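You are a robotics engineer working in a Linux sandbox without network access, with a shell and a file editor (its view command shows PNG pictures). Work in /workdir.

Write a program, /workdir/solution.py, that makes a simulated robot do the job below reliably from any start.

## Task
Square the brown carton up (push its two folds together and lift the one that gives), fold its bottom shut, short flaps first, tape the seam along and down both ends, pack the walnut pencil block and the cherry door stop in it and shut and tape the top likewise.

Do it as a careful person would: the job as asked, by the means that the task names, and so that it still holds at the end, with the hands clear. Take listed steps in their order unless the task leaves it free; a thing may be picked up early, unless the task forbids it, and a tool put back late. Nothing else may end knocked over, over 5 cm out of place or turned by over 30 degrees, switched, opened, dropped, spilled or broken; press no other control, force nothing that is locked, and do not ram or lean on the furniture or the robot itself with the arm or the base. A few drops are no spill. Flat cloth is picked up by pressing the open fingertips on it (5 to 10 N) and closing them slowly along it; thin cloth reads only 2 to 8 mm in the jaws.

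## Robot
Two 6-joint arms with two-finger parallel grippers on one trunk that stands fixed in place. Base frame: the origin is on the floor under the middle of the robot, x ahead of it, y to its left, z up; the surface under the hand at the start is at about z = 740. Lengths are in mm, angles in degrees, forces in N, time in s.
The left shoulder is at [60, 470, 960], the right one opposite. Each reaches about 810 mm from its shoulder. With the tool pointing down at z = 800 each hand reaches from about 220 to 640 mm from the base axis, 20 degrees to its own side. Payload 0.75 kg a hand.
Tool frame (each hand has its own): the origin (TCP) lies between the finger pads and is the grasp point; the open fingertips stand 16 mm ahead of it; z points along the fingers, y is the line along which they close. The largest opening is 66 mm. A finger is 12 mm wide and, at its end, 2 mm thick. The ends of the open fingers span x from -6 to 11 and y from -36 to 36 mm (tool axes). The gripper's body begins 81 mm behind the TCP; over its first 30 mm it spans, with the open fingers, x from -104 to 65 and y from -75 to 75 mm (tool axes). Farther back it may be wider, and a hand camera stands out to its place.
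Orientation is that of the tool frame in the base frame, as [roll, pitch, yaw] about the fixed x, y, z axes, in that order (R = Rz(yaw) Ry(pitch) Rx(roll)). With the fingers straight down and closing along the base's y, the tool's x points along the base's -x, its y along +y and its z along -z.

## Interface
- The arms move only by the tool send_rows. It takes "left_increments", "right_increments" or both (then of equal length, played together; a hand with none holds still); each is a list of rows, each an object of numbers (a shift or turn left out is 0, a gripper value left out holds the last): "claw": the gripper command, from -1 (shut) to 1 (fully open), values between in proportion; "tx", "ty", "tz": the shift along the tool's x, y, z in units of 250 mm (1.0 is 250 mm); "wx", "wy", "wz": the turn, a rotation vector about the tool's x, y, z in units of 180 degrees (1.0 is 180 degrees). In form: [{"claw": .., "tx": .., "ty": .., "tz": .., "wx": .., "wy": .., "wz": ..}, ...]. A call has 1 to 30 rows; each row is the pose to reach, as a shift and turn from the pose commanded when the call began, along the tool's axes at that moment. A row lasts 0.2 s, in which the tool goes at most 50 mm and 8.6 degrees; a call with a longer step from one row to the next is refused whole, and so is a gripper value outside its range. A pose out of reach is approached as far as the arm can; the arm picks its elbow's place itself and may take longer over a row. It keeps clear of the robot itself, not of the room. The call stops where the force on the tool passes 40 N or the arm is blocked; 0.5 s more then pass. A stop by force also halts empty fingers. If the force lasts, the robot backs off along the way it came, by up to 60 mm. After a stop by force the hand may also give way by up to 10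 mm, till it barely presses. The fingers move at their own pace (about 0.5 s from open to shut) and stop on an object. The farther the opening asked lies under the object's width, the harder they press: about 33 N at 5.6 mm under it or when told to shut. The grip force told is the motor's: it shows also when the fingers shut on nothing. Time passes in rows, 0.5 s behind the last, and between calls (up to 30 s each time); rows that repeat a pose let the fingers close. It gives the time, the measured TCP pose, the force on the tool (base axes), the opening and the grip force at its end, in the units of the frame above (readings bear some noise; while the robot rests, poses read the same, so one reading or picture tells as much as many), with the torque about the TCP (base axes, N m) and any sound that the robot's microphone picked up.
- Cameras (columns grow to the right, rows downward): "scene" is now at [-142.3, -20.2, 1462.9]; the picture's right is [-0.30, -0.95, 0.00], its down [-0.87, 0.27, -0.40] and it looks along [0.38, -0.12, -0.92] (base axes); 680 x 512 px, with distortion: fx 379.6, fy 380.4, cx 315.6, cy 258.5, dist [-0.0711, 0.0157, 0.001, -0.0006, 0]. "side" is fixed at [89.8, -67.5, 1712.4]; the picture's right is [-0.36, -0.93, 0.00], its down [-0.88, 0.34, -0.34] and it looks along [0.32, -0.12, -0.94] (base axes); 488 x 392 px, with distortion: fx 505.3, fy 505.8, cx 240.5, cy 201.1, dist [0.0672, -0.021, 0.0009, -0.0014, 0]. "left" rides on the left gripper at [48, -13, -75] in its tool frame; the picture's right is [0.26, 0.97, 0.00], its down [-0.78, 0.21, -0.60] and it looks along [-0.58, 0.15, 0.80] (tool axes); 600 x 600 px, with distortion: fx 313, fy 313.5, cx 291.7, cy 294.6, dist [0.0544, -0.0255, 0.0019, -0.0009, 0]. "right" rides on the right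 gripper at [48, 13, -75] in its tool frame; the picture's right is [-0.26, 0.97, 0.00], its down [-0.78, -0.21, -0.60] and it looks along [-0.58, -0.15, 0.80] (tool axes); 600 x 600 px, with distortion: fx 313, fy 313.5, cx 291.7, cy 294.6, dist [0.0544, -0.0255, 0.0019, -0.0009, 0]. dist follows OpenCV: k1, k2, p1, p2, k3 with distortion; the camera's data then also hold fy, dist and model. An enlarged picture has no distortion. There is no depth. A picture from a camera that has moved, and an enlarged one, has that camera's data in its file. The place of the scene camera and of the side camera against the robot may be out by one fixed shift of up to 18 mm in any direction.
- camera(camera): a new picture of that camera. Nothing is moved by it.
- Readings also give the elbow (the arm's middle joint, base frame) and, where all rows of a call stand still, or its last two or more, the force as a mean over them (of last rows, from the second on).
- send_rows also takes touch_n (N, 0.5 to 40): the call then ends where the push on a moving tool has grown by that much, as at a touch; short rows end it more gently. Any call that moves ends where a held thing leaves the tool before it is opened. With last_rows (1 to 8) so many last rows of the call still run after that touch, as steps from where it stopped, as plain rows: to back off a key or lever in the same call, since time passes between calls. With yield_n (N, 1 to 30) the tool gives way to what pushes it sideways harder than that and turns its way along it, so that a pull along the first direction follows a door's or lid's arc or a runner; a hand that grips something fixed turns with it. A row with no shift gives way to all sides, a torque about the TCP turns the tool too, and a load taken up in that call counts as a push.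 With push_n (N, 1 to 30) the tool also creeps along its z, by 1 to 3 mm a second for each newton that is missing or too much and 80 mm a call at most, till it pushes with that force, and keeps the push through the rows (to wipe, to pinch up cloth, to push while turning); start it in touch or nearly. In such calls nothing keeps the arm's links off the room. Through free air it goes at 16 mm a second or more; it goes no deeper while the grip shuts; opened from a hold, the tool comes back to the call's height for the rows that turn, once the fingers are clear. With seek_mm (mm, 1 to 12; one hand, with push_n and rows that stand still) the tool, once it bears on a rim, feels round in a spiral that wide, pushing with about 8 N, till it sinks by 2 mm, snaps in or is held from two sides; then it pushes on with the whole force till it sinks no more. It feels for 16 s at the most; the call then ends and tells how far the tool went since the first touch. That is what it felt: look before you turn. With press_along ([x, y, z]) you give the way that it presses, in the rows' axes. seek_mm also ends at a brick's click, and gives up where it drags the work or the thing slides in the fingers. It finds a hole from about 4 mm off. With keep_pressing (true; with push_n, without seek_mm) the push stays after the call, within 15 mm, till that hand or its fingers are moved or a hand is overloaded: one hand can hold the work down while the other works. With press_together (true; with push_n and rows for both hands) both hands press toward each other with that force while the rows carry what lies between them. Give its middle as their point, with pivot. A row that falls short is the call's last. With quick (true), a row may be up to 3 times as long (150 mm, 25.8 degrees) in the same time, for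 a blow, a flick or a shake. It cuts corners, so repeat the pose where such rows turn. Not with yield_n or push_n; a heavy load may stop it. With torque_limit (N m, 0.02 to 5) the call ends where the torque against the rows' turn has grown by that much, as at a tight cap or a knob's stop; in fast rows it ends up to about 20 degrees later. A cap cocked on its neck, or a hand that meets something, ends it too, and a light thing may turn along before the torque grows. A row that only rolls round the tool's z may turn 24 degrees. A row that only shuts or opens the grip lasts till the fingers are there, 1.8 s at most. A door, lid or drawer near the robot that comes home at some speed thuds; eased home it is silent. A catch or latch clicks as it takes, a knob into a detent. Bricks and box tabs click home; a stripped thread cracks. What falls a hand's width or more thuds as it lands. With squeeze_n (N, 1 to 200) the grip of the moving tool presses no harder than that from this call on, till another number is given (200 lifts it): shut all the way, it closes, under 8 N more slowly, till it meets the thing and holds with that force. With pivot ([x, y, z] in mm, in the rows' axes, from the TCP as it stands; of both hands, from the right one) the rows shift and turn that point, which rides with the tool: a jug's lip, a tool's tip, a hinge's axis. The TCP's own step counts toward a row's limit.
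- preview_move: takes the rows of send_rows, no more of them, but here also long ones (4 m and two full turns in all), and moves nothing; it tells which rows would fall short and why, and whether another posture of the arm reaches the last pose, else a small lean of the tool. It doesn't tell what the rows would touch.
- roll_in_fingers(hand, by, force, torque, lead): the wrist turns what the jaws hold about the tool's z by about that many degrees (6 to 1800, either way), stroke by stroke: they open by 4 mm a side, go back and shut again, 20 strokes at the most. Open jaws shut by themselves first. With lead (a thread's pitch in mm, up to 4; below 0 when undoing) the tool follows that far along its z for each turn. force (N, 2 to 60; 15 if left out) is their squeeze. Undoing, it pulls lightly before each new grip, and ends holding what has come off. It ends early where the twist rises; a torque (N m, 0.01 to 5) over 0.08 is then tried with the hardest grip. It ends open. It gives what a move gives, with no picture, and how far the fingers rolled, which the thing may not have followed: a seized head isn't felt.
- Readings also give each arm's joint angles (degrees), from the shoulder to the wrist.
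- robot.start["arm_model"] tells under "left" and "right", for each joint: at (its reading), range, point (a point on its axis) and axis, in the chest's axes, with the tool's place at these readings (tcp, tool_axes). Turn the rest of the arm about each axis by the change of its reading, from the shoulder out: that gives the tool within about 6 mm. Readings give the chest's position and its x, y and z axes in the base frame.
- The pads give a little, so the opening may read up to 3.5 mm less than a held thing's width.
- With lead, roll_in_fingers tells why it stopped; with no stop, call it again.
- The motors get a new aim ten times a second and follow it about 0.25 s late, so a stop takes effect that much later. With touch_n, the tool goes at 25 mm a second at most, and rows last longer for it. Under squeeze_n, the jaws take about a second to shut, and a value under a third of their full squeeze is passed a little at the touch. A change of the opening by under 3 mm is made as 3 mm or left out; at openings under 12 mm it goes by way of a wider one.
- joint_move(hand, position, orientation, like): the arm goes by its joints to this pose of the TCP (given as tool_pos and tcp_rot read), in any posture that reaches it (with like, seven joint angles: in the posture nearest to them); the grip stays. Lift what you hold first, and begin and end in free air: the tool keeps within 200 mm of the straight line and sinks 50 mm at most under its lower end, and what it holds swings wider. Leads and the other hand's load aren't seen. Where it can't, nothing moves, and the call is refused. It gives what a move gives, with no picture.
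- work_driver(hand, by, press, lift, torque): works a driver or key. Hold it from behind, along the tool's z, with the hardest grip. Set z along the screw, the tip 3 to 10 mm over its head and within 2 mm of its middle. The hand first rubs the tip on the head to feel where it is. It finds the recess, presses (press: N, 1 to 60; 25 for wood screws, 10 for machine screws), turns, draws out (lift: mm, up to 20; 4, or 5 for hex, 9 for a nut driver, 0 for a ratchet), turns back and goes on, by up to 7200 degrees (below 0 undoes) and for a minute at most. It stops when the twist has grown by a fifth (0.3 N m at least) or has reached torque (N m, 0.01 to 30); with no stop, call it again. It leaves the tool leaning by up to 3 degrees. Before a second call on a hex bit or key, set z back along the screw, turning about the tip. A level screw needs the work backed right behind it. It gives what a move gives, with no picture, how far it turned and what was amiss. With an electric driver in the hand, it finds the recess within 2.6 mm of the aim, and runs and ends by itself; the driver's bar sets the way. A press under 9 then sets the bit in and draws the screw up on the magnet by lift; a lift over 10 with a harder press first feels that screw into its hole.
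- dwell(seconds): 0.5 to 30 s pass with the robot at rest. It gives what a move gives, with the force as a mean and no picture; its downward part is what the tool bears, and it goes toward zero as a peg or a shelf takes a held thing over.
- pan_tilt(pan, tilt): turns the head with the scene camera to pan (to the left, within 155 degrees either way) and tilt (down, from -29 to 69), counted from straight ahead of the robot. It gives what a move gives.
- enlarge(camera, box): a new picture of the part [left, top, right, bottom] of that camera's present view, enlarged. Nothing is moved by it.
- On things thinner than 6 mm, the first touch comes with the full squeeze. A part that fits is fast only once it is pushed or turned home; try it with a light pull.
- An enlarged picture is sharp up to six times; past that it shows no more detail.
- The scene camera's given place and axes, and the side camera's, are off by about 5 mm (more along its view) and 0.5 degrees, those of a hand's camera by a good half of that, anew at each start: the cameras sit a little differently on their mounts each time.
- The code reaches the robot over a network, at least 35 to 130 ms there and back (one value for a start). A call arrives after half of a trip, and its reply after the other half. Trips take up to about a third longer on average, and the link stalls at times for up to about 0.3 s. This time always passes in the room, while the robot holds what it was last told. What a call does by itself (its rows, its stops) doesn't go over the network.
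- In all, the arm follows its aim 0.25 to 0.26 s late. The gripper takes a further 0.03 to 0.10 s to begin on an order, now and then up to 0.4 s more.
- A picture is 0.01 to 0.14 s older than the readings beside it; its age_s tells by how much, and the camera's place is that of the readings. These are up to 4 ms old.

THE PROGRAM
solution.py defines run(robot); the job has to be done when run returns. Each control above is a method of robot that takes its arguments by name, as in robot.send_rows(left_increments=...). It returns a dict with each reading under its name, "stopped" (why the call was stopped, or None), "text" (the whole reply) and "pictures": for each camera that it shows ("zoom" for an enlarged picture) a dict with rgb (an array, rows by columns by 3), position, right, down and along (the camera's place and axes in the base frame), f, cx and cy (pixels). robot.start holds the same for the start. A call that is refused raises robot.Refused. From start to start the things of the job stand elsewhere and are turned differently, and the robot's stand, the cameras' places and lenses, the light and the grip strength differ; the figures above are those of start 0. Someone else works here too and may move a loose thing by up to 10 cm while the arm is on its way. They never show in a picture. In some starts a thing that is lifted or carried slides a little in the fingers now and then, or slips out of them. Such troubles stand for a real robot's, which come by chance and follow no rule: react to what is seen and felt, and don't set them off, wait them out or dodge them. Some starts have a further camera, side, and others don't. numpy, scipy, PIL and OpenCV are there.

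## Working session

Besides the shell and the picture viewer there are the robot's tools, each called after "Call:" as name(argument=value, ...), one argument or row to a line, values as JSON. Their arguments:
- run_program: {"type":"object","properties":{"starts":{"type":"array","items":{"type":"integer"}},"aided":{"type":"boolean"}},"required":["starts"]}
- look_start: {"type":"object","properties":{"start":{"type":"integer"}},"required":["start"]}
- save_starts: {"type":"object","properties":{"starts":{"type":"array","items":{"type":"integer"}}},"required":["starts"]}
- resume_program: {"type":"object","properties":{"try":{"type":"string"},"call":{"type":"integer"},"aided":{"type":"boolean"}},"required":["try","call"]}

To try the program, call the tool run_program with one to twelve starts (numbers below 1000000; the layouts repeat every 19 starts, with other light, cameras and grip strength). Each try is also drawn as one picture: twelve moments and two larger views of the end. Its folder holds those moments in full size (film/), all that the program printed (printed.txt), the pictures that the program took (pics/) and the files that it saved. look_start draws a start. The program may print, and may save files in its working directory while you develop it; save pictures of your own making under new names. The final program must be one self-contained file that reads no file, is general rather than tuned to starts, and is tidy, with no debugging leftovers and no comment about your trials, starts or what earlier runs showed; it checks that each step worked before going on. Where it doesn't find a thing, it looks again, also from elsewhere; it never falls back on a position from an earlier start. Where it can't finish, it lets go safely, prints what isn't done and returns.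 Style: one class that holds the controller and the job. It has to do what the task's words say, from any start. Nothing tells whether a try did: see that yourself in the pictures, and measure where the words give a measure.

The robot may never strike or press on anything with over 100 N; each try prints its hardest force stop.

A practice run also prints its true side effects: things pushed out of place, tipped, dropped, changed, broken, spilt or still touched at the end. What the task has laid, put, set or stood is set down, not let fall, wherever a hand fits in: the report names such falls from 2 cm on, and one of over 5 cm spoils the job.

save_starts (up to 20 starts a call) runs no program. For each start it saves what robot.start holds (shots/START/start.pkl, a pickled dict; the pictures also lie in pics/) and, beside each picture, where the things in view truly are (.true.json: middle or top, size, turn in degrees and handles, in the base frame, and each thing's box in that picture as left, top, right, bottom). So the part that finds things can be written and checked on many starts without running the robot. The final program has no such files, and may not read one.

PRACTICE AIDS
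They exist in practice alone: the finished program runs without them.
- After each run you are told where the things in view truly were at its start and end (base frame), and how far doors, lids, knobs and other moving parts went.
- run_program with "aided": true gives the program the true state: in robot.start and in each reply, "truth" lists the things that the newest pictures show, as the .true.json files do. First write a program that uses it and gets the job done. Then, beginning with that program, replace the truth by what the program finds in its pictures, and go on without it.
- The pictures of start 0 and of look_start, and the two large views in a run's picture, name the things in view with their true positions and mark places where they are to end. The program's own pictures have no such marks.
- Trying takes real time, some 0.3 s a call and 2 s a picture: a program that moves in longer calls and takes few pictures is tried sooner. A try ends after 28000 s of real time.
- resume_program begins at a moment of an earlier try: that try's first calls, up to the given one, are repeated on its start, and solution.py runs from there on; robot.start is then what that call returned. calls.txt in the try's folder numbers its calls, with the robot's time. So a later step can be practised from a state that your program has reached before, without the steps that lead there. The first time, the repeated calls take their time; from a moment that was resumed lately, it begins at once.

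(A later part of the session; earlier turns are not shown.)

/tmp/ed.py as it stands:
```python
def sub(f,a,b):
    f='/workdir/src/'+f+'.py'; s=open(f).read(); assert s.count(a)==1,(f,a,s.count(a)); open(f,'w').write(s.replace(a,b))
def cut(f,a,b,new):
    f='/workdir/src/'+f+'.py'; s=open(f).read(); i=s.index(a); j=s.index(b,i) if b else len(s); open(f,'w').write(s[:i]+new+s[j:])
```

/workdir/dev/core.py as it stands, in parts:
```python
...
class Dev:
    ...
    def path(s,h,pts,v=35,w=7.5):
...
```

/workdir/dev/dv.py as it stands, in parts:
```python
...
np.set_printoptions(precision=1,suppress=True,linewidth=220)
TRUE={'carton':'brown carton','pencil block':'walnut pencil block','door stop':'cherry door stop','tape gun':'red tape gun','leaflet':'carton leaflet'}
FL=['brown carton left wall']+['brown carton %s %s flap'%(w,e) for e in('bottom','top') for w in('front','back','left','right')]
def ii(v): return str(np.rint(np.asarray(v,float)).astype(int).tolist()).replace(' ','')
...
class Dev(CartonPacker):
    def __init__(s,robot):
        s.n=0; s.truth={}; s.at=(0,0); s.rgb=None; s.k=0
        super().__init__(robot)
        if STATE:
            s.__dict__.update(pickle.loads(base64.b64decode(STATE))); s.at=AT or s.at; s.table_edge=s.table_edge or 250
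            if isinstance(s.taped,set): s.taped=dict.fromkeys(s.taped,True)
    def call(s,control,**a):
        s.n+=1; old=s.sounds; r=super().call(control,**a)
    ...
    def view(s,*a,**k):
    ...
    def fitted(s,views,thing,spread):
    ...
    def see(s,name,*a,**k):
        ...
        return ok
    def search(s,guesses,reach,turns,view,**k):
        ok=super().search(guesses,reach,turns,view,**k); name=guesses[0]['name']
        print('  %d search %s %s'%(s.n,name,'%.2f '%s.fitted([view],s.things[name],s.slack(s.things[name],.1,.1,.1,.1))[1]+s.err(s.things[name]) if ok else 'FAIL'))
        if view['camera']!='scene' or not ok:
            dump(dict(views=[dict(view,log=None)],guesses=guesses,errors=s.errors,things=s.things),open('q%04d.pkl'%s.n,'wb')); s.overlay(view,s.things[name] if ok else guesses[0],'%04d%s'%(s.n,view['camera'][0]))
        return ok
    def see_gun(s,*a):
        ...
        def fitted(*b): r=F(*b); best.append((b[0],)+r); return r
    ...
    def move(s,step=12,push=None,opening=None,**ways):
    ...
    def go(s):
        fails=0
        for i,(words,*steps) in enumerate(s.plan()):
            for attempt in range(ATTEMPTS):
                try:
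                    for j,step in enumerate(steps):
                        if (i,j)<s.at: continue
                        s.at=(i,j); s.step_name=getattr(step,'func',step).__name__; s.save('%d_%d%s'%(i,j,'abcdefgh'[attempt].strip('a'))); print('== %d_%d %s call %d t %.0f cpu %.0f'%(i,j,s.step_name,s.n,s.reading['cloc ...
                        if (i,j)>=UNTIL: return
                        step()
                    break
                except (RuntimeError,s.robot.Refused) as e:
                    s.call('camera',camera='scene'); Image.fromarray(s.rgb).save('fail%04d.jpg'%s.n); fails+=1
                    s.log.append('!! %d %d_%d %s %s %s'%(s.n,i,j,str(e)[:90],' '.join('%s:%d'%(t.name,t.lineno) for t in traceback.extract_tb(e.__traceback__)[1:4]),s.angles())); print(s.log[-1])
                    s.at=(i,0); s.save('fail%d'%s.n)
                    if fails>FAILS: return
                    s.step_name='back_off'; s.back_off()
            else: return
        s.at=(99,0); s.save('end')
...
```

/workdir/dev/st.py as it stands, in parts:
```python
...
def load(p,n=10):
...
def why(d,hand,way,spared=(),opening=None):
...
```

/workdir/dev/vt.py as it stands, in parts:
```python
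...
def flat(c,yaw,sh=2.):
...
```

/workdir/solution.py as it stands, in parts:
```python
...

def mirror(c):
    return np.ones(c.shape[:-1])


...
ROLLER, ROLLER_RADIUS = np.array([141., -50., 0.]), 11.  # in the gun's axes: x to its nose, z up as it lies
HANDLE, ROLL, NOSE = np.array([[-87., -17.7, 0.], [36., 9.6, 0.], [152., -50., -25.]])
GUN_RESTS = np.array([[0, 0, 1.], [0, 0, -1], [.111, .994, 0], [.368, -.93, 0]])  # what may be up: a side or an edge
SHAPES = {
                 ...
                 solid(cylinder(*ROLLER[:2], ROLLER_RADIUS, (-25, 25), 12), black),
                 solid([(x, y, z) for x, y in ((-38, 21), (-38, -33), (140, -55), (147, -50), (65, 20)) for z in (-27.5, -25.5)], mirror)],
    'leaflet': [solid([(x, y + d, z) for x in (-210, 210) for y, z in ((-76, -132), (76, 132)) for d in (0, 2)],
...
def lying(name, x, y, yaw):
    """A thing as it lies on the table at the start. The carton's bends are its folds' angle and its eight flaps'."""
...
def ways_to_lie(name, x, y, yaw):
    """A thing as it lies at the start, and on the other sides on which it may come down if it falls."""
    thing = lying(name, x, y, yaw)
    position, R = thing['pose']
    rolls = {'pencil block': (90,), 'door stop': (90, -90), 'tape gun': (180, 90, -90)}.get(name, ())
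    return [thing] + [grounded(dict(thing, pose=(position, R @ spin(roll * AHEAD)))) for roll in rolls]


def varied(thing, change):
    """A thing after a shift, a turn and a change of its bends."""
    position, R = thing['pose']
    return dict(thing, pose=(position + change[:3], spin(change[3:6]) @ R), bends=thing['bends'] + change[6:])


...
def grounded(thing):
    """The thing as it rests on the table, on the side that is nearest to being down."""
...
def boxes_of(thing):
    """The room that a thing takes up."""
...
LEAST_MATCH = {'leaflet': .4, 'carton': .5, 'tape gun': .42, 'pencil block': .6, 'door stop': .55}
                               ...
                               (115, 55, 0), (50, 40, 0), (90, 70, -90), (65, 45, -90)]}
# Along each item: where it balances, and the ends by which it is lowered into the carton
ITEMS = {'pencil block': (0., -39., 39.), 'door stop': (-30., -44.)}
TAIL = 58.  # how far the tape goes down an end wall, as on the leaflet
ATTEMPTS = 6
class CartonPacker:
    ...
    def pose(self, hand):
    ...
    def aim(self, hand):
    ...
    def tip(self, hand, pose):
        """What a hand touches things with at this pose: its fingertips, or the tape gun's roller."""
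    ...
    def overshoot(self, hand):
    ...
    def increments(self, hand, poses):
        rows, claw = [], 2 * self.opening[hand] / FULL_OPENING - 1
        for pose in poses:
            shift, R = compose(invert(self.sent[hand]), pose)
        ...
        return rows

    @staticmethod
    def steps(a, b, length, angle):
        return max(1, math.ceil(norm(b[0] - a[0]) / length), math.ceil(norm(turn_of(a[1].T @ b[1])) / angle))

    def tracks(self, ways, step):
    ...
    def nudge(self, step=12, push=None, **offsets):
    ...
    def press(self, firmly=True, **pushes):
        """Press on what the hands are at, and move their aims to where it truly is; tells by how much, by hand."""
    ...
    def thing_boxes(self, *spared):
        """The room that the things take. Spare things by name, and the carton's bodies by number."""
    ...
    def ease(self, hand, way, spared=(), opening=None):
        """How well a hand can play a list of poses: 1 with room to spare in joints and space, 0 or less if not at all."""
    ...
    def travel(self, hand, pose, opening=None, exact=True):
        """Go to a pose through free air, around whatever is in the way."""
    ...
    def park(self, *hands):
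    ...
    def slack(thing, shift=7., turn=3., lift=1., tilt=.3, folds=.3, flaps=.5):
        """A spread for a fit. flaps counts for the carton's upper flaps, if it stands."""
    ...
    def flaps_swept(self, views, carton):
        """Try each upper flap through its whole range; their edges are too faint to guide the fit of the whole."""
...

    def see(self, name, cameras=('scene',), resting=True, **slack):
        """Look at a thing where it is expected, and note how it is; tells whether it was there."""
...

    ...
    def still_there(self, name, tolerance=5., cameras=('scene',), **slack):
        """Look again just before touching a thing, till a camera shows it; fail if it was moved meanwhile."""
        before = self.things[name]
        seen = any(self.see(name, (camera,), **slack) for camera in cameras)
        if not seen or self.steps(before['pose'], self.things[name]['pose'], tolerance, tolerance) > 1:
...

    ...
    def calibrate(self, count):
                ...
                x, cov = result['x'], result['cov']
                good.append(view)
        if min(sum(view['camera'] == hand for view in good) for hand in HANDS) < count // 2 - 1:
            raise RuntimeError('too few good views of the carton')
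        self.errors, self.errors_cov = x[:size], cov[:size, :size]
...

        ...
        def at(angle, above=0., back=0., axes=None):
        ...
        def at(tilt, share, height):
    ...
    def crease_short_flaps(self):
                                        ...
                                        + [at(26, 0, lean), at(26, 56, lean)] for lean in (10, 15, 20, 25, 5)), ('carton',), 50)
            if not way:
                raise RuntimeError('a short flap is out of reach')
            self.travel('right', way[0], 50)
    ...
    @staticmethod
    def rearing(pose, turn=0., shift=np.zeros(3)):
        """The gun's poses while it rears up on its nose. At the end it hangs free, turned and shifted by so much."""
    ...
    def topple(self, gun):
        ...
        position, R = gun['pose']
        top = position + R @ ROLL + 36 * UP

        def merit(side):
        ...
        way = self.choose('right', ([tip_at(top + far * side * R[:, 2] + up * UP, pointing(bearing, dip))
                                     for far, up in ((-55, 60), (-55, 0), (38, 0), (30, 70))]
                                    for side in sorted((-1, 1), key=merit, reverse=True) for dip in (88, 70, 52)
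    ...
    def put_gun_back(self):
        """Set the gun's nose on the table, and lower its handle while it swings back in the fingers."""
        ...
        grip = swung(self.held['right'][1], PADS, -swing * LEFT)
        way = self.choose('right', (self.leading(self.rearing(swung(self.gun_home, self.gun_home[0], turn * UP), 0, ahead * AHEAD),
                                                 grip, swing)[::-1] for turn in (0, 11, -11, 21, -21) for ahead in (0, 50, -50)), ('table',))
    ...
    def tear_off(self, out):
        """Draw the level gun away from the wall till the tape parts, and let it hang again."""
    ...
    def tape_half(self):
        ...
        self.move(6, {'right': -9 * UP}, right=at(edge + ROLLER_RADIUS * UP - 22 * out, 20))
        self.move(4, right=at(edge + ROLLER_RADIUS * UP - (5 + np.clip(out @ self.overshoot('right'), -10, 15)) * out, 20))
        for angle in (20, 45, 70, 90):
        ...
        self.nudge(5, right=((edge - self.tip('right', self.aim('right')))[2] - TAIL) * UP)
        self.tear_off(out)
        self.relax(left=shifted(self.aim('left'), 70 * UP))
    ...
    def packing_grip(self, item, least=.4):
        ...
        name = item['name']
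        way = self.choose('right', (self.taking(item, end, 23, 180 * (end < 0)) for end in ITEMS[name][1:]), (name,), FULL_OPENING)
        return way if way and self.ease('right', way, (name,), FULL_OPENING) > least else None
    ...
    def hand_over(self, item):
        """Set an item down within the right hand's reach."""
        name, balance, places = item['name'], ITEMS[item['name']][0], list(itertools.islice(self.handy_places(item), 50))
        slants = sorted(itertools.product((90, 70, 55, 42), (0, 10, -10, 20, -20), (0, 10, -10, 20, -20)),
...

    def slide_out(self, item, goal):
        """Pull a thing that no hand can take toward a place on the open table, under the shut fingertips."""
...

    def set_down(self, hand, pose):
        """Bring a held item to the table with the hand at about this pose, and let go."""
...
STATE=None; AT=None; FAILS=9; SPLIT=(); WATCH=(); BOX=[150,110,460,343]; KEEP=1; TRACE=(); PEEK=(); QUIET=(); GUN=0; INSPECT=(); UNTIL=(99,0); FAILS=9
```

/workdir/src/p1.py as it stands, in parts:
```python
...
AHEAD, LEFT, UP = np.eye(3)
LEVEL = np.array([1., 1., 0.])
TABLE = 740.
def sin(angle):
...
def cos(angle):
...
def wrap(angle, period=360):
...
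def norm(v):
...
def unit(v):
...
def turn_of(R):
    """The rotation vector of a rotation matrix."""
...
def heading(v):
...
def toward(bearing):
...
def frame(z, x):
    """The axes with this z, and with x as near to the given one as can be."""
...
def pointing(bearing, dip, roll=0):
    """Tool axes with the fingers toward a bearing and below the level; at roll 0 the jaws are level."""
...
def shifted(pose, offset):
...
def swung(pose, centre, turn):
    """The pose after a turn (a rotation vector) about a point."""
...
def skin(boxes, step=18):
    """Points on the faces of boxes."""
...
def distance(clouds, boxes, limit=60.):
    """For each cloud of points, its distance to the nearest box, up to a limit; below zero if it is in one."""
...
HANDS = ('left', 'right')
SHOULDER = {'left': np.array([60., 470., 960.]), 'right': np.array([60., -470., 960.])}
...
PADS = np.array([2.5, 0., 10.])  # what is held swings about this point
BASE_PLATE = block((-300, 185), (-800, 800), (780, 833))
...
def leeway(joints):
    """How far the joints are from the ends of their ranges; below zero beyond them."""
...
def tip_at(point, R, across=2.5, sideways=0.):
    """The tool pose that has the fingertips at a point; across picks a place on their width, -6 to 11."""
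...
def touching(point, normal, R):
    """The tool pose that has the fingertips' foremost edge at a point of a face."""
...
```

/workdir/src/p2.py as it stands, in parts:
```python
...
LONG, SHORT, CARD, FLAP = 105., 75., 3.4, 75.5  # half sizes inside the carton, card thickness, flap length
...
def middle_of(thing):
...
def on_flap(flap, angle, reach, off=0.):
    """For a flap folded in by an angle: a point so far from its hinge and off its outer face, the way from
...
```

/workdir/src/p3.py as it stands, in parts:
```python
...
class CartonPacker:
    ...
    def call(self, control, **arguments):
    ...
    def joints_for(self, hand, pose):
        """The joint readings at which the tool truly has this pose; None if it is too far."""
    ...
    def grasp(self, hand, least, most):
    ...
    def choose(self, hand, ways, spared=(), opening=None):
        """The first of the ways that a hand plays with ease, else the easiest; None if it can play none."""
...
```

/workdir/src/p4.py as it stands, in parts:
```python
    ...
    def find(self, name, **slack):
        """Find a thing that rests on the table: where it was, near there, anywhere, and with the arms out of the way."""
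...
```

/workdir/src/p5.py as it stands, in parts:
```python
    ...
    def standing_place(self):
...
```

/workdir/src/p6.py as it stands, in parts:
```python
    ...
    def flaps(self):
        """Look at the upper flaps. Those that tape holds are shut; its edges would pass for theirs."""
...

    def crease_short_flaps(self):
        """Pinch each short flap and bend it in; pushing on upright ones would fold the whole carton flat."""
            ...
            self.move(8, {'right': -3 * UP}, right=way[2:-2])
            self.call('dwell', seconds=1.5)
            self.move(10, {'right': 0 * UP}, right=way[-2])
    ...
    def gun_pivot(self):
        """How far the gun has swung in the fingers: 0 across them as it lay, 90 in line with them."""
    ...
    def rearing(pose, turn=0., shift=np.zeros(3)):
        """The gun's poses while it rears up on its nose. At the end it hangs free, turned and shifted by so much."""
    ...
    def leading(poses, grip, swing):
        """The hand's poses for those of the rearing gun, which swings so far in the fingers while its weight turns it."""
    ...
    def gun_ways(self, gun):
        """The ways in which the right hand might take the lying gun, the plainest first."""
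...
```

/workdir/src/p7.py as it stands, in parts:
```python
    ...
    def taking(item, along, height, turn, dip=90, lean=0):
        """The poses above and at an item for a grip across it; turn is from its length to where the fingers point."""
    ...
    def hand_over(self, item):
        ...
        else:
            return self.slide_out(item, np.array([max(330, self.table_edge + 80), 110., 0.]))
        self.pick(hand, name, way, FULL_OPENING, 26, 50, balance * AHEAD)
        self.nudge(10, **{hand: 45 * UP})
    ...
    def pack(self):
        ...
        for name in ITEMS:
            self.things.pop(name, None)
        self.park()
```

```bash
cd /workdir; python3 - <<'P'
exec(open('/workdir/dev/st.py').read())
d=load('097_start142/s_8_0',9); s=d
swing = wrap(s.gun_pivot() - 180 * (s.held['right'][1][1][1, 1] < 0))
print(s.held['right'][1][0],turn_of(s.held['right'][1][1]))
def reach(way): return ii([norm(p-200*R[:,2]-SHOULDER['right']) for p,R in way]), ii([leeway(s.joints_for('right',w)) for w in way])
for less in (0,15,30):
  grip = swung(s.held['right'][1], PADS, -(swing-less) * LEFT)
  for turn in (0,-21):
    for sh in ((0,0,0),(-60,-80,0),(-100,-130,0)):
      way=s.leading(s.rearing(swung(s.gun_home, s.gun_home[0], turn * UP), 0, np.array(sh)), grip, swing-less)[::-1]
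      print(less,turn,sh,*reach(way))
d=load('097_start142/s_7_3',9); s=d
w=s.choose('right', s.gun_ways(s.things['tape gun']), ('tape gun', 'table'), 56)
print(reach(w[::-1]), ii(w[1][1][:,2]*100), ii(w[-1][0]))
P
```

```text
[ -0.2   6.7 103.5] [  5.7 -91.9  -4.9]
0 0 (0, 0, 0) [660,618,510,407,395,387,388,402] [-99,-99,46,32,36,38,39,41]
0 0 (-60, -80, 0) [606,565,464,377,371,369,378,402] [-99,28,55,37,38,38,38,41]
0 0 (-100, -130, 0) [577,537,442,363,358,359,371,402] [20,41,57,42,40,38,38,41]
0 -21 (0, 0, 0) [651,607,494,385,372,367,372,392] [-99,-99,49,19,26,31,35,40]
0 -21 (-60, -80, 0) [603,559,448,347,343,345,360,392] [-99,31,47,21,26,30,34,40]
0 -21 (-100, -130, 0) [578,534,426,330,327,332,353,392] [20,42,48,24,27,29,34,40]
15 0 (0, 0, 0) [660,618,510,407,383,363,352,354] [-99,-99,46,32,32,30,26,23]
15 0 (-60, -80, 0) [606,565,464,377,359,347,343,354] [-99,28,55,37,35,31,26,23]
15 0 (-100, -130, 0) [577,537,442,363,348,337,337,354] [20,41,57,42,38,32,27,23]
15 -21 (0, 0, 0) [651,607,494,385,359,340,331,338] [-99,-99,49,19,20,20,19,18]
15 -21 (-60, -80, 0) [603,559,448,347,329,318,319,338] [-99,31,47,21,21,19,18,18]
15 -21 (-100, -130, 0) [578,534,426,330,313,306,312,338] [20,42,48,24,22,19,17,18]
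30 0 (0, 0, 0) [660,618,510,407,371,341,319,312] [-99,-99,46,32,29,25,19,14]
30 0 (-60, -80, 0) [606,565,464,377,349,325,311,312] [-99,28,55,37,33,28,21,14]
30 0 (-100, -130, 0) [577,537,442,363,337,317,306,312] [20,41,57,42,37,30,22,14]
30 -21 (0, 0, 0) [651,607,494,385,346,313,292,287] [-99,-99,49,19,14,8,1,-4]
30 -21 (-60, -80, 0) [603,559,448,347,316,292,280,287] [-99,31,47,21,16,9,2,-4]
30 -21 (-100, -130, 0) [578,534,426,330,300,279,273,287] [20,42,48,24,18,11,3,-4]
('[585,544,441,354,353,358,375,407,414]', '[14,38,46,27,29,31,35,40,48]') [0,0,-100] [613,-483,1030]
```

```bash
cd /workdir; python3 - <<'P'
import sys; sys.path.insert(0,'/tmp')
from ed import *
# gun rests
sub('p2',"GUN_RESTS = np.array([[0, 0, 1.], [0, 0, -1], [.111, .994, 0], [.368, -.93, 0]])  # what may be up: a side or an edge",
"GUN_RESTS = np.array([[0, 0, 1.], [0, 0, -1], [.111, .994, 0], [.368, -.93, 0], [-.763, -.647, 0]])  # what may be up")
cut('p2',"    position, R = thing['pose']\n    rolls =","\n\ndef varied","""    position, R = thing['pose']
    ups = {'pencil block': [LEFT], 'door stop': [LEFT, -LEFT], 'tape gun': GUN_RESTS[1:]}.get(name, ())
    return [thing] + [grounded(dict(thing, pose=(position, R @ frame(up, AHEAD).T))) for up in ups]
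""")
# hand camera
cut('p4',"    def see(self","    def search(",'''    def see(self, name, camera='scene', resting=True, **slack):
        """Look at a thing where it is expected, and note how it is; tells whether it was there."""
        guess = grounded(self.things[name]) if resting else self.things[name]
        views = [self.view(camera, guess)]
        if camera in HANDS:  # from so near, glare changes the colours
            guess = dict(guess, colour=any_colour)
        thing, match = self.fitted(views, guess, self.slack(guess, **slack))
        if slack.get('flaps', 0) > 5 and abs(thing['pose'][1][2, 1]) > .7 and match > .25:
            thing, match = self.fitted(views, self.flaps_swept(views, thing), self.slack(thing, 1., .5, .5, .1, .5, 1.5))
        if match >= LEAST_MATCH[name]:
            self.things[name] = dict(self.things[name], pose=thing['pose'], bends=thing['bends'])
        return match >= LEAST_MATCH[name]

''')
sub('p4',"self.see(name, (camera,), **slack)","self.see(name, camera, **slack)")
sub('p2',"def mirror(c)","def any_colour(c)"); sub('p2',"-25.5)], mirror)]","-25.5)], any_colour)]")
sub('p4',"""        if min(sum(view['camera'] == hand for view in good) for hand in HANDS) < count // 2 - 1:
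""","""        if any(good.count(hand) < (sum(view['camera'] == hand for view in views) + 1) // 3 for hand in HANDS):
""")
sub('p4',"good.append(view)","good.append(view['camera'])")
# rearing
cut('p6',"    def rearing(","    @staticmethod\n    def leading",'''    def rearing(pose, turn=0., shift=np.zeros(3), until=62):
        """The gun's poses while it rears up on its nose, till it hangs free. Until a tilt, it also turns and shifts by so much."""
        nose, across = (pose[0] + pose[1] @ NOSE) * LEVEL + TABLE * UP, np.cross(UP, pose[1][:, 0])
        return [shifted(swung(swung(pose, nose, tilt * across), nose, turn * share ** 2 * UP), share * shift + lift * UP)
                for tilt, lift in ((0, 0), (12, 0), (24, 0), (36, 0), (48, 0), (62, 0), (76, 8), (80, 40))
                for share in [min(1, tilt / until)]]

''')
cut('p6',"        way = self.choose('right', (self.leading(self.rearing(swung(self.gun_home","        if not way:\n            raise RuntimeError(\"the tape gun's place",
'''        homes = [swung(self.gun_home, self.gun_home[0], turn * UP) for turn in (0, 11, -11, 21, -21)]
        way = self.choose('right', (self.leading(self.rearing(home, 0, ahead * home[1][:, 0], 36), grip, swing)[::-1]
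                                    for aheads in ((0, 40, -40), (-70, -100, -130)) for home in homes for ahead in aheads), ('table',))
''')
sub('p6',"""        top = position + R @ ROLL + 36 * UP
""","""        top = max(position + R @ ROLL + 36 * UP, position + R @ HANDLE - 20 * UP, key=lambda point: point[2])
        stroke = .7 * (top[2] - TABLE) - 24
""")
sub('p6',"((-55, 60), (-55, 0), (38, 0), (30, 70))","((-55, 60), (-55, 0), (stroke, 0), (stroke - 8, 70))")
# tail
cut('p6',"        self.move(4, right=at(edge + ROLLER_RADIUS * UP - (5 +","        self.tear_off(out)",'''        lead = np.clip(-out @ self.overshoot('right'), -10, 15) * out  # the tape holds the soft arm back
        for angle, force in ((0, 9), (20, 8), (45, 5), (70, 2), (90, 0)):
            normal = cos(angle) * UP + sin(angle) * out
            self.move(7, {'right': -force * normal}, right=at(edge + lead + (ROLLER_RADIUS + angle / 20) * normal, 20 + .72 * angle))
        self.see_gun('right', 'scene')  # held level, it sags in the fingers
        roller = self.tip('right', self.pose('right')) - edge
        beyond = shifted(self.aim('right'), max(0, ROLLER_RADIUS - roller @ out) * out)
        self.move(5, right=[beyond, shifted(beyond, min(0, -14 - roller[2]) * UP)])
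        self.press(False, right=-8 * out)
        self.nudge(5, right=((edge - self.tip('right', self.aim('right')))[2] - TAIL) * UP)
''')
# push instead of drag
cut('p7',"    def slide_out(","    def set_down(",'''    def push_ways(self, hand, item, shift):
        """A hand's ways down behind a thing, along with it by a shift, and up again."""
        name, ahead = item['name'], unit(shift)
        centre = (item['pose'][0] + item['pose'][1][:, 0] * BALANCE[name]) * LEVEL + (TABLE + 11) * UP
        line = centre - np.outer(np.arange(0, 200, 3), ahead)
        behind = line[np.flatnonzero(distance(line[:, None], boxes_of(item)) < 2).max(initial=0)]
        for gap, dip, bearing in itertools.product((22, 12), (75, 62, 50), range(-150, 151, 20)):
            axes, start = pointing(bearing, dip), behind - gap * ahead
            way = [touching(point, -ahead, axes) for point in (start + 50 * UP, start, behind + shift, behind + shift - 12 * ahead + 50 * UP)]
            if self.ease(hand, way[:2], ('table',), 0) > .1:
                yield way

    def slide_out(self, item, goal):
        """Push a thing that no hand can take toward a place on the open table, with the shut fingertips."""
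        name, (position, R) = item['name'], item['pose']
        cloud, others = skin(boxes_of(item)), self.thing_boxes(name) + [BASE_PLATE]

        def merit(shift):
            room = distance([cloud + share * shift for share in np.linspace(0, 1, 8)], others, 80.)
            risky = room.min() < min(room[0], 12) - 4 or (position + shift)[0] < self.table_edge + 55
            sloping = name == 'door stop' and unit(shift) @ R[:, 0] < -.5
            return room[-1] - .4 * norm((position + shift - goal) * LEVEL) - 500 * (risky or sloping)

        shifts = sorted((far * toward(bearing) for bearing in range(0, 360, 15) for far in (50, 90)), key=merit, reverse=True)
        for shift, hand in itertools.product([shift for shift in shifts if merit(shift) > -300], HANDS):
            way = self.choose(hand, self.push_ways(hand, item, shift), (name, 'table'), 0)
            if way:
                break
        else:
            raise RuntimeError('the %s is out of reach' % name)
        self.travel(hand, way[0], 0)
        self.still_there(name, 5., ('scene', hand))
        self.move(8, **{hand: way[1:]})
        self.things[name] = dict(item, pose=shifted(item['pose'], shift))
        self.park(hand)

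''')
sub('p3',"""# Along each item: where it balances, and the ends by which it is lowered into the carton
ITEMS = {'pencil block': (0., -39., 39.), 'door stop': (-30., -44.)}
""","""# Along each loose thing: where it balances; along each item: the ends by which it is lowered into the carton
BALANCE = {'pencil block': 0., 'door stop': -30., 'tape gun': 20.}
ITEMS = {'pencil block': (-39., 39.), 'door stop': (-44.,)}
""")
sub('p7',"for end in ITEMS[name][1:])","for end in ITEMS[name])")
sub('p7',"ITEMS[item['name']][0]","BALANCE[item['name']]")
P
cat > dev/b.sh <<'E'
#!/bin/bash
# b.sh 'python settings' [run/state ...]
cd /workdir; cat src/p[1-9].py dev/dv.py > solution.py
echo "STATES=[]; AT=None; FAILS=9; SPLIT=(); WATCH=(); BOX=[150,110,460,343]; KEEP=1; TRACE=(); PEEK=(); QUIET=(); GUN=0; INSPECT=(); UNTIL=(99,0); STEPS=999; $1" >> solution.py
shift
for s in "$@"; do echo "STATES.append('$(base64 -w0 runs/$s.pkl)')" >> solution.py; python3 -c "import pickle;print('$s call',pickle.load(open('runs/$s.pkl','rb'))['n'])"; done
python3 -c "import ast;ast.parse(open('/workdir/solution.py').read())"
E
python3 - <<'P'
f='/workdir/dev/dv.py'; s=open(f).read()
s=s.replace("""        if STATE:
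            s.__dict__.update(pickle.loads(base64.b64decode(STATE))); s.at=AT or s.at; s.table_edge=s.table_edge or 250
            if isinstance(s.taped,set): s.taped=dict.fromkeys(s.taped,True)
""","""        if STATES:
            s.__dict__.update(min((pickle.loads(base64.b64decode(t)) for t in STATES),key=lambda d:abs(d['reading']['clock']-robot.start['clock']))); s.at=AT or s.at
""")
s=s.replace("if (i,j)>=UNTIL: return","done+=1\n                        if (i,j)>=UNTIL or done>STEPS: return").replace("        fails=0\n","        fails=done=0\n")
open(f,'w').write(s)
P
grep -n "def frame" -A5 src/p1.py
python3 - <<'P'
exec(open('/workdir/dev/st.py').read())
import time
for g in ways_to_lie('tape gun',400,-400,0)+ways_to_lie('door stop',400,0,0): print(ii(g['pose'][0]),ii(100*g['pose'][1][2]))
d=load('097_start136/s_fail599',9); d.things['door stop']=lying('door stop',360,8,6); d.park()
T=d.travel
def tr(h,p,*a,**k): print('travel',h,ii(p[0]),ii(100*p[1][:,2])); T(h,p,*a,**k)
d.travel=tr; t=time.time(); d.slide_out(d.things['door stop'],np.array([330.,110,0])); print(d.things['door stop']['pose'][0],time.time()-t)
d=load('097_start142/s_8_0',9); d.put_gun_back(); print(d.things['tape gun']['pose'][0])
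P
```

```text
69:def frame(z, x):
70-    """The axes with this z, and with x as near to the given one as can be."""
71-    z = unit(z)
72-    x = unit(x - z * (x @ z))
73-    return np.column_stack([x, np.cross(z, x), z])
74-
[400,-400,768] [0,0,100]
[400,-400,766] [0,0,-100]
[400,-400,785] [11,99,0]
[400,-400,788] [37,-93,0]
[400,-400,826] [-76,-65,0]
[400,0,757] [0,0,100]
[400,0,759] [0,100,0]
[400,0,759] [0,-100,0]
travel left [278,20,809] [0,-64,-77]
travel left [328,332,1016] [26,-22,-94]
[410.   8. 757.] 7.348145484924316
[ 541.  -431.6  767.7]
```

```bash
cd /workdir; sed -n 186,212p src/p1.py; python3 - <<'P'
exec(open('/workdir/dev/st.py').read())
import time
d=load('097_start136/s_fail599',9); d.things['door stop']=it=lying('door stop',360,8,6); d.park()
print(middle_of(d.things['carton']),heading(d.things['carton']['pose'][1][:,0]),d.table_edge,d.things['pencil block']['pose'][0])
cloud, others = skin(boxes_of(it)), d.thing_boxes('door stop') + [BASE_PLATE]
for b in (0,15,30,45,60,90,120):
  for far in (50,90):
    sh=far*toward(b)
    print(b,far,ii(distance([cloud + share * sh for share in np.linspace(0, 1, 8)], others, 80.)),[ (len(W),round(max([d.ease(h,w,('door stop','table'),0) for w in W],default=-9),2)) for h in HANDS for W in [list(d.push_ways(h,it,sh))]])
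for dip in (90,70,55):
  for lean in (0,-10,-20,-30,10,20,30):
    print(dip,lean,[why(d,'left',d.taking(it,-30,13,t,dip,lean),('door stop','table'),o) for t in (0,180) for o in (66,54)])
P
```

```text
def leeway(joints):
    """How far the joints are from the ends of their ranges; below zero beyond them."""
    return -99. if joints is None else min((joints - JOINT_RANGE[0]).min(), (JOINT_RANGE[1] - joints).min())


def hand_boxes(hand, opening):
    """The gripper in tool axes: fingers, slide, the two cameras and the wrist."""
    side = 1 if hand == 'right' else -1
    fingers = [block((-6 - 20 * f, 11 + 14 * f * f), (s * opening / 2, s * (opening / 2 + 2 + 20 * f)),
                     (16 - 65 * f, 16 - 65 * f + 22)) for f in (1 / 3, 2 / 3, 1) for s in (1, -1)]
    links = block((-20, 20), (-opening / 2 - 30, opening / 2 + 30), (-76, -49))
    return fingers + [links, block((-20, 20), (-77, 77), (-100, -76)), block((-120, -65), (-25, 25), (-137, -93)),
                      block((40, 65), (side, 25 * side), (-98, -75)), block((-60, 30), (-25, 25), (-150, -100)),
                      block((-35, 30), (-28, 28), (-225, -150))]


@functools.lru_cache(None)
def hand_skin(hand, opening):
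    return skin(hand_boxes(hand, opening))


def limb_boxes(points, axes):
    """The upper arm and the forearm."""
    return [((a + b) / 2, frame(b - a, axes[1]), np.array([30, 30, norm(b - a) / 2 + 15]))
            for a, b in ((points[1], points[2]), (points[2], points[3]))]


[ 390.6 -145.8  792.8] 89.52261704771793 210.0 [445.2 134.1 758.5]
0 50 [23,22,21,21,21,21,21,21] [(4, np.float64(0.89)), (1, -1.0)]
0 90 [23,21,21,21,21,21,20,20] [(4, np.float64(0.67)), (1, -1.0)]
15 50 [23,24,25,27,28,30,32,33] [(3, np.float64(-0.08)), (2, np.float64(-0.21))]
15 90 [23,25,28,31,33,32,29,27] [(3, np.float64(-0.23)), (2, np.float64(-0.23))]
30 50 [23,26,28,32,29,27,23,22] [(2, np.float64(-0.22)), (1, -1.0)]
30 90 [23,28,30,25,21,15,9,8] [(2, np.float64(-0.23)), (1, -1.0)]
45 50 [23,28,32,28,23,19,15,9] [(0, -9), (0, -9)]
45 90 [23,31,24,18,8,4,-1,-11] [(0, -9), (0, -9)]
60 50 [23,29,32,25,18,12,7,6] [(0, -9), (0, -9)]
60 90 [23,33,21,10,4,-7,-11,-17] [(0, -9), (0, -9)]
90 50 [23,30,33,27,21,15,9,3] [(0, -9), (0, -9)]
90 90 [23,34,23,12,1,-9,-11,-12] [(0, -9), (0, -9)]
120 50 [23,29,36,35,32,28,25,22] [(0, -9), (0, -9)]
120 90 [23,34,33,27,21,16,18,23] [(0, -9), (0, -9)]
90 0 ['lee [113,19,41,170,55,110] room -1', 'lee [113,19,41,170,55,110] room 0', 'lee [113,20,42,170,56,60] room -1', 'lee [113,20,42,170,56,60] room -1']
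90 -10 ['lee [115,25,55,175,44,115] room -1', 'lee [115,25,55,175,44,115] room -1', 'lee [111,11,23,166,38,62] room -1', 'lee [111,11,23,166,38,62] room -1']
90 -20 ['lee [117,29,65,164,30,125] room 1', 'lee [117,29,65,164,30,125] room 1', 'far', 'far']
90 -30 ['lee [119,31,74,140,19,144] room 5', 'lee [119,31,74,140,19,144] room 11', 'far', 'far']
90 10 ['lee [112,11,21,166,37,108] room -1', 'lee [112,11,21,166,37,108] room -1', 'lee [115,26,56,175,44,55] room -1', 'lee [115,26,56,175,44,55] room -1']
90 20 ['far', 'far', 'lee [117,30,66,164,30,44] room 1', 'lee [117,30,66,164,30,44] room 1']
90 30 ['far', 'far', 'lee [119,32,75,140,18,19] room 5', 'lee [119,32,75,140,18,19] room 10']
70 0 ['lee [105,23,52,146,51,89] room -1', 'lee [105,23,52,146,51,89] room -1', 'lee [120,11,23,163,37,49] room -1', 'lee [120,11,23,163,37,49] room -1']
70 -10 ['lee [106,28,63,143,35,84] room -1', 'lee [106,28,63,143,35,84] room -1', 'far', 'far']
70 -20 ['lee [108,32,73,137,20,74] room 1', 'lee [108,32,73,137,20,74] room 1', 'far', 'far']
70 -30 ['lee [109,34,70,107,7,42] room 4', 'lee [109,34,70,107,7,42] room 9', 'far', 'far']
70 10 ['lee [104,16,37,146,50,94] room -1', 'lee [104,16,37,146,50,94] room -1', 'lee [122,18,40,156,52,39] room -1', 'lee [122,18,40,156,52,39] room -1']
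70 20 ['lee [103,7,17,145,32,100] room -1', 'lee [103,7,17,145,32,100] room -1', 'lee [124,22,53,147,53,26] room 2', 'lee [124,22,53,147,53,26] room 2']
70 30 ['far', 'far', 'lee [126,24,61,133,45,10] room 6', 'lee [126,24,61,133,45,10] room 11']
55 0 ['lee [99,22,56,126,51,70] room -1', 'lee [99,22,56,126,51,70] room -1', 'no track leeway -6 jump 14', 'no track leeway -6 jump 14']
55 -10 ['lee [99,27,66,118,39,57] room -1', 'lee [99,27,66,118,39,57] room 0', 'far', 'far']
55 -20 ['lee [100,29,74,103,30,37] room 1', 'lee [100,29,74,103,30,37] room 6', 'far', 'far']
55 -30 ['lee [101,31,69,79,24,8] room 3', 'lee [101,31,69,79,24,8] room 8', 'far', 'far']
55 10 ['lee [98,17,45,130,53,81] room -1', 'lee [98,17,45,130,53,81] room -1', 'lee [126,8,23,147,35,36] room -1', 'lee [126,8,23,147,35,36] room 0']
55 20 ['lee [98,10,30,131,40,90] room -1', 'lee [98,10,30,131,40,90] room -1', 'lee [128,13,37,140,45,24] room 0', 'lee [128,13,37,140,45,24] room 0']
55 30 ['lee [97,0,8,130,24,100] room -1', 'lee [97,0,8,130,24,100] room -1', 'lee [130,15,46,132,52,10] room 4', 'lee [130,15,46,132,52,10] room 10']
```

```bash
cd /workdir; for f in runs/0[6-9]*/printed.txt; do sed '/^\.\.\.\.\./q' $f | grep "^!!.*no longer" | awk -v r=$(basename $(dirname $f)) '{$1=r; print}' | cut -c1-75 | head -3; done; grep -c SHORT runs/097*/printed.txt; grep -h SHORT runs/097*/printed.txt | cut -c1-130 | head -20; grep -B3 -A8 -m1 "^!!" runs/097_start137/printed.txt | sed 's/  */ /g' | cut -c1-150;  grep -B3 -A8 -m1 "^!!" runs/097_start138/printed.txt | sed 's/  */ /g' | cut -c1-150
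```

```text
078_start10 621 12_0 the door stop is no longer where it was pack:1760 pick
080_start101 557 12_0 the pencil block is no longer where it was pack:1776 
080_start101 566 12_0 the pencil block is no longer where it was pack:1776 
080_start101 575 12_0 the pencil block is no longer where it was pack:1776 
083_start104 427 7_3 the tape gun is no longer where it was take_gun:1569 p
084_start111 45 1_0 the carton is no longer where it was calibrate:1944 cal
084_start111 70 1_0 the carton is no longer where it was calibrate:1944 cal
084_start111 83 1_0 the carton is no longer where it was calibrate:1944 cal
084_start114 373 7_3 the tape gun is no longer where it was take_gun:1574 p
084_start115 545 12_0 the door stop is no longer where it was pack:1796 han
084_start124 187 4_1 the carton is no longer where it was square:1262 lean_
087_start124 188 4_1 the carton is no longer where it was square:1262 lean_
091_start104 395 7_3 the tape gun is no longer where it was take_gun:1591 p
091_start104 424 7_3 the tape gun is no longer where it was take_gun:1591 p
091_start111 756 12_0 the door stop is no longer where it was pack:1840 han
091_start114 385 7_3 the tape gun is no longer where it was take_gun:1591 p
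091_start114 418 7_3 the tape gun is no longer where it was take_gun:1591 p
091_start115 567 12_0 the door stop is no longer where it was pack:1843 pic
091_start115 582 12_0 the door stop is no longer where it was pack:1843 pic
091_start115 597 12_0 the door stop is no longer where it was pack:1843 pic
097_start133 550 12_0 the door stop is no longer where it was pack:1926 han
097_start135 583 12_0 the pencil block is no longer where it was pack:1929 
097_start135 598 12_0 the pencil block is no longer where it was pack:1929 
097_start135 613 12_0 the pencil block is no longer where it was pack:1929 
097_start136 527 12_0 the door stop is no longer where it was pack:1929 pic
097_start139 941 12_0 the door stop is no longer where it was pack:1926 han
runs/097_start130/printed.txt:0
runs/097_start131/printed.txt:0
runs/097_start133/printed.txt:0
runs/097_start134/printed.txt:0
runs/097_start135/printed.txt:0
runs/097_start136/printed.txt:0
runs/097_start137/printed.txt:0
runs/097_start138/printed.txt:0
runs/097_start139/printed.txt:0
runs/097_start141/printed.txt:0
runs/097_start142/printed.txt:0
runs/097_start143/printed.txt:0
 105 see carton 0.83 at [387,-305,746] yaw -89 bends [3,0,0,0,0,0,1,1,0] true [2,0,0,0,0,0,0,0,?] err [2,-3,0] [1,-3,0]
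 117 see carton 0.77 at [384,-301,747] yaw -89 bends [3,0,0,-1,0,0,1,1,0] true [2,0,0,0,0,0,0,0,?] err [2,-3,1] [1,-3,1]
 122 see carton 0.83 at [385,-302,747] yaw -89 bends [3,0,0,-1,0,0,1,1,0] true [2,0,0,0,0,0,0,0,?] err [2,-3,1] [1,-3,0]
!! 134 2_0 the carton does not slide into place bring_near:1202 [2,0,0,0,0,0,0,0,?]
== 2_0 bring_near call 136 t 328 cpu 18
 137 see leaflet 0.72 at [676,-230,872] yaw -90
 138 see carton 0.76 at [383,-299,747] yaw -89 bends [3,0,0,-1,0,0,1,1,0] true [?,?,0,?,0,?,0,?,?] err [2,-2,1]
 139 see tape gun 0.65 at [417,-584,768] yaw 0 err [2,-4,-1] 0 tilt 0/0
 140 see pencil block 0.96 at [465,43,759] yaw 88 err [-2,-2,0] 0 tilt 0/0
 141 see door stop 0.90 at [303,156,757] yaw -164 err [-1,-2,0] 0 tilt 0/0
 142 see carton 0.77 at [383,-299,747] yaw -89 bends [3,1,0,-1,0,0,1,1,0] true [?,?,0,?,0,?,0,?,?] err [2,-3,1]
 148 see carton 0.83 at [384,-299,747] yaw -89 bends [3,1,0,-1,0,0,1,1,0] true [2,0,0,0,0,0,0,0,?] err [2,-3,1] [1,-3,0]
 516 see door stop 0.87 at [336,227,757] yaw 16 err [-3,-4,0] 0 tilt 0/0
 530 see door stop 0.89 at [294,39,757] yaw 14 err [-3,-3,0] 0 tilt 0/0
 536 see door stop 0.85 at [295,39,757] yaw 14 err [-2,-3,0] 0 tilt 0/0
!! 541 12_0 the right hand missed its hold pack:1929 pick:1599 grasp:813 [88,90,90,90,?,0,0,0,0]
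== 12_0 pack call 546 t 1224 cpu 103
 547 see carton 0.81 at [396,-152,793] yaw 89 bends [88,90,90,90,90,1,2,1,0] true [88,90,90,90,?,0,0,0,0] err [-3,-1,1] [-3,-2,0]
 548 see door stop 0.19 FAIL at [283,26,757] yaw 12 err [-102,-26,0] 0 tilt 0/0
 549 search door stop 0.75 at [381,50,758] yaw 13 err [-4,-2,1] 0 tilt 0/0
 550 see door stop 0.88 at [381,49,757] yaw 13 err [-4,-3,0] 0 tilt 0/0
 553 see door stop 0.89 at [381,49,757] yaw 13 err [-4,-3,0] 0 tilt 0/0
 563 see door stop 0.92 at [290,39,757] yaw -27 err [-3,-3,0] 0 tilt 0/0
 568 see door stop 0.92 at [290,38,757] yaw -27 err [-3,-4,0] 0 tilt 0/0
```

```bash
cd /workdir; python3 - <<'P'
import sys; sys.path.insert(0,'/tmp')
from ed import *
cut('p6',"    def crease_short_flaps(self):","            self.call('dwell', seconds=1.5)",'''    def pinch_short_flap(self, flap, stages):
        """Pinch a short flap from above. Gives the hand's poses for stages, each the flap's angle, how far the hand
        is drawn back along it, and a shift of the carton."""
        ahead = unit(np.cross(flap['out'], UP)) * np.sign(flap['out'][1])

        def at(lean, angle, back=0., shift=0.):
            point, edgeward, _ = on_flap(flap, angle, 42 + back, -CARD / 2)
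            return tip_at(point + 18 * ahead + shift, frame(sin(lean) * ahead - cos(lean) * edgeward, -ahead))

        stages = [(flap['angle'], 52), (flap['angle'],)] + stages
        way = self.choose('right', ([at(lean, *stage) for stage in stages] for lean in (10, 15, 20, 25, 5)), ('carton',), 50)
        if not way:
            raise RuntimeError('a short flap is out of reach')
        self.travel('right', way[0], 50)
        self.still_there('carton')
        self.move(12, right=way[1])
        self.grasp('right', .8, 8)
        return way[2:]

    def draw_carton(self, shift):
        """Slide the open carton over the table by its right flap."""
        flap = self.flaps()['right']
        way = self.pinch_short_flap(flap, [(flap['angle'], 0, shift), (flap['angle'], 56, shift)])
        self.move(6, right=way[0])
        self.things['carton'] = dict(self.things['carton'], pose=shifted(self.things['carton']['pose'], shift))
        self.grip(right=36.)
        self.move(15, right=way[1])
        self.park()
        self.find('carton', shift=12., turn=6.)

    def crease_short_flaps(self):
        """Pinch each short flap and bend it in; pushing on upright ones would fold the whole carton flat."""
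        for side in ('left', 'right'):
            flap = self.flaps()[side]
            if flap['angle'] > 12:
                continue
            way = self.pinch_short_flap(flap, [(angle,) for angle in np.linspace(flap['angle'], 52, 7)[1:]] + [(26,), (26, 56)])
            self.move(8, {'right': -3 * UP}, right=way[:-2])
''')
sub('p7',"""            return self.slide_out(item, np.array([max(330, self.table_edge + 80), 110., 0.]))
""","""            return self.make_room(item)
""")
sub('p7',"    def push_ways(",'''    def make_room(self, item):
        """Draw the carton away from an item that lies too close to it for a hand, or else push the item."""
        carton = self.things['carton']
        cloud, others = skin(boxes_of(carton)), self.thing_boxes('carton')
        shifts = [-far * LEFT for far in (70, 50, 30) if distance([cloud - far * LEFT], others)[0] > 15]
        if shifts and distance([cloud], boxes_of(item))[0] < 55:
            self.draw_carton(shifts[0])
        else:
            self.slide_out(item, np.array([max(330, self.table_edge + 80), 110., 0.]))

    def push_ways(''')
sub('p7',"""            self.things.pop(name, None)
        self.park()
""","""            self.things.pop(name, None)
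        self.park()
        shift = (self.standing_place() - middle_of(self.find('carton'))) * LEVEL
        if norm(shift) > 35:
            self.draw_carton(shift)
""")
P
dev/b.sh "TRACE=('square','tape_half','pack'); PEEK=('lean_over',); STEPS=2; QUIET=('lower_in','set_down','pick')" 097_start134/s_4_1 097_start139/s_7_4 097_start136/s_fail527 097_start143/s_9_3
```

```text
097_start134/s_4_1 call 156
097_start139/s_7_4 call 347
097_start136/s_fail527 call 527
097_start143/s_9_3 call 491
```

Call:
resume_program(
  try="097_start134",
  call=156,
  aided=true,
)

```text
start 134: the program ran to its end; ended at 530 s after 76 calls; force stops 0; side effects: none; picture: runs/098_start134/film.png
truly, at the start (base frame, mm): brown carton middle [377.0, -370.0, 742.0], turned -54.0 degrees; walnut pencil block middle [551.0, 74.0, 759.0], turned 132.0 degrees; brown carton inside top [341.0, -397.0, 819.0], turned -54.0 degrees; cherry door stop middle [350.0, 52.0, 757.0], turned 126.0 degrees; brown carton left bottom flap middle [291.0, -396.0, 749.0], turned to 0.0 degrees (shut 90.0, open 0.0); brown carton front bottom flap middle [305.0, -422.0, 742.0], turned to 0.0 degrees (shut 90.0, open 0.0); brown carton left wall middle [360.0, -346.0, 749.0], turned to 2.0 degrees (shut 90.0, open 0.0); brown carton back bottom flap middle [393.0, -544.0, 751.0], turned to 0.2 degrees (shut 90.0, open 0.0); brown carton back wall middle [465.0, -492.0, 751.0], turned to 178.0 degrees (shut 90.0, open 0.0); brown carton left top flap middle [428.0, -296.0, 749.0], turned to 0.0 degrees (shut 90.0, open 0.0); brown carton front top flap middle [449.0, -318.0, 742.0], turned to 0.0 degrees (shut 90.0, open 0.0); brown carton back top flap middle [537.0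, -440.0, 751.0], turned to 0.0 degrees (shut 90.0, open 0.0); brown carton right top flap middle [551.0, -467.0, 744.0], turned to -0.0 degrees (shut 90.0, open 0.0); red tape gun middle [491.0, -648.0, 769.0], turned -12.0 degrees; blue buffing cloth middle [651.0, 255.0, 758.0], its own corners [[542.0, 226.0, 741.0], [650.0, 252.0, 741.0], [771.0, 322.0, 741.0], [674.0, 191.0, 741.0]], 26% lying open
truly, at the end (base frame, mm): brown carton middle [401.0, -104.0, 760.0], turned -96.0 degrees; walnut pencil block middle [551.0, 74.0, 759.0], turned 132.0 degrees; brown carton inside top [356.0, -112.0, 835.0], turned -96.0 degrees; cherry door stop middle [350.0, 54.0, 757.0], turned 126.0 degrees; red tape gun middle [491.0, -646.0, 769.0], turned -14.0 degrees; brown carton right wall middle [384.0, -277.0, 770.0], turned to 31.8 degrees (shut 90.0, open 0.0); brown carton back wall middle [388.0, -243.0, 820.0], turned to 148.2 degrees (shut 90.0, open 0.0); brown carton right bottom flap middle [300.0, -269.0, 770.0], turned to 0.0 degrees (shut 90.0, open 0.0); brown carton back bottom flap middle [299.0, -234.0, 819.0], turned to 0.4 degrees (shut 90.0, open 0.0); brown carton right top flap middle [469.0, -285.0, 770.0], turned to 0.1 degrees (shut 90.0, open 0.0); blue buffing cloth middle [651.0, 255.0, 758.0], its own corners [[542.0, 226.0, 741.0], [650.0, 252.0, 741.0], [771.0, 322.0, 741.0], [674.0, 191.0, 741.0]], 26% lying open; brown carton back top flap middle [476.0, -252.0, 820.0], turned to 0.0 degrees (shut 90.0, open 0.0); brown carton left bottom flap middle [320.0, -62.0, 808.0], turned to 1.4 degrees (shut 90.0, open 0.0)
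truly, parts that move: brown carton left bottom flap turns from 90 (shut) to 0 (open) degrees: 0 at the start, 0 to 13.2 on the way, 1.4 at the end; brown carton front bottom flap turns from 90 (shut) to 0 (open) degrees: 0 at the start, 0 to 0.4 on the way, 0.4 at the end; brown carton left wall turns from 90 (shut) to 0 (open) degrees: 2 at the start, 2 to 84.1 on the way, 31.8 at the end; brown carton back bottom flap turns from 90 (shut) to 0 (open) degrees: 0.2 at the start, 0.2 to 0.5 on the way, 0.4 at the end; brown carton back wall turns from 90 (shut) to 0 (open) degrees: 178 at the start, 95.9 to 178 on the way, 148.2 at the end; brown carton left top flap turns from 90 (shut) to 0 (open) degrees: 0 at the start, 0 to 0.1 on the way, 0.1 at the end; brown carton front top flap turns from 90 (shut) to 0 (open) degrees: 0 at the start, 0 to 1.2 on the way, 1.2 at the end; brown carton back top flap turns from 90 (shut) to 0 (open) degrees: 0 at the start, 0 to 0 on the way, 0 at the end
[?,?,0,1,0,?,0,?,0] err [32,-8,-39]
  215 see carton 0.34 FAIL at [424,-182,758] yaw -95 bends [11,0,1,0,0,1,-1,-1,0] true [?,?,0,1,0,?,0,?,0] err [30,-12,-47]
  218 see carton 0.33 FAIL at [426,-182,758] yaw -95 bends [11,0,1,0,0,1,-1,-1,0] true [?,?,0,1,0,?,0,?,0] err [31,-12,-47]
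  219 search carton 0.66 at [428,-178,763] yaw -95 bends [11,1,1,0,0,1,-1,-1,0] true [?,?,0,1,0,?,0,?,0] err [33,-8,-41]
  220 see carton 0.32 FAIL at [427,-182,757] yaw -95 bends [10,1,1,0,0,1,-1,-1,0] true [?,?,0,1,0,?,0,?,0] err [32,-13,-48]
  223 see carton 0.34 FAIL at [425,-177,763] yaw -95 bends [15,1,1,0,0,1,-1,-1,0] true [?,?,0,?,0,?,0,?,0] err [30,-6,-36]
  224 search carton 0.64 at [420,-176,768] yaw -95 bends [16,1,1,0,-1,1,-1,-1,0] true [?,?,?,?,?,?,?,?,?] err 
  225 see carton 0.35 FAIL at [415,-173,771] yaw -95 bends [22,1,1,0,-1,1,-1,-1,0] true [?,?,?,?,?,?,?,?,?] err 
!! 228 4_0 the carton is not to be seen pop_open:1209 find:1049 [?,?,?,?,?,?,?,?,?]
== 4_0 pop_open call 232 t 530 cpu 53



....................................................................................................................................................................................................................................................................................................................................................................................................................................................................................................................................................................................................................................................................................................................................................................................................................................................................................................................................................................................................................................................................................................................................................................................................................................................................................................................................................
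!! 208 4_1 the carton is not to be seen square:1299 find:1049 [?,?,?,?,?,?,?,?,?]
!! 228 4_0 the carton is not to be seen pop_open:1209 find:1049 [?,?,?,?,?,?,?,?,?]
== end at (4, 0) call 232 t 530
```

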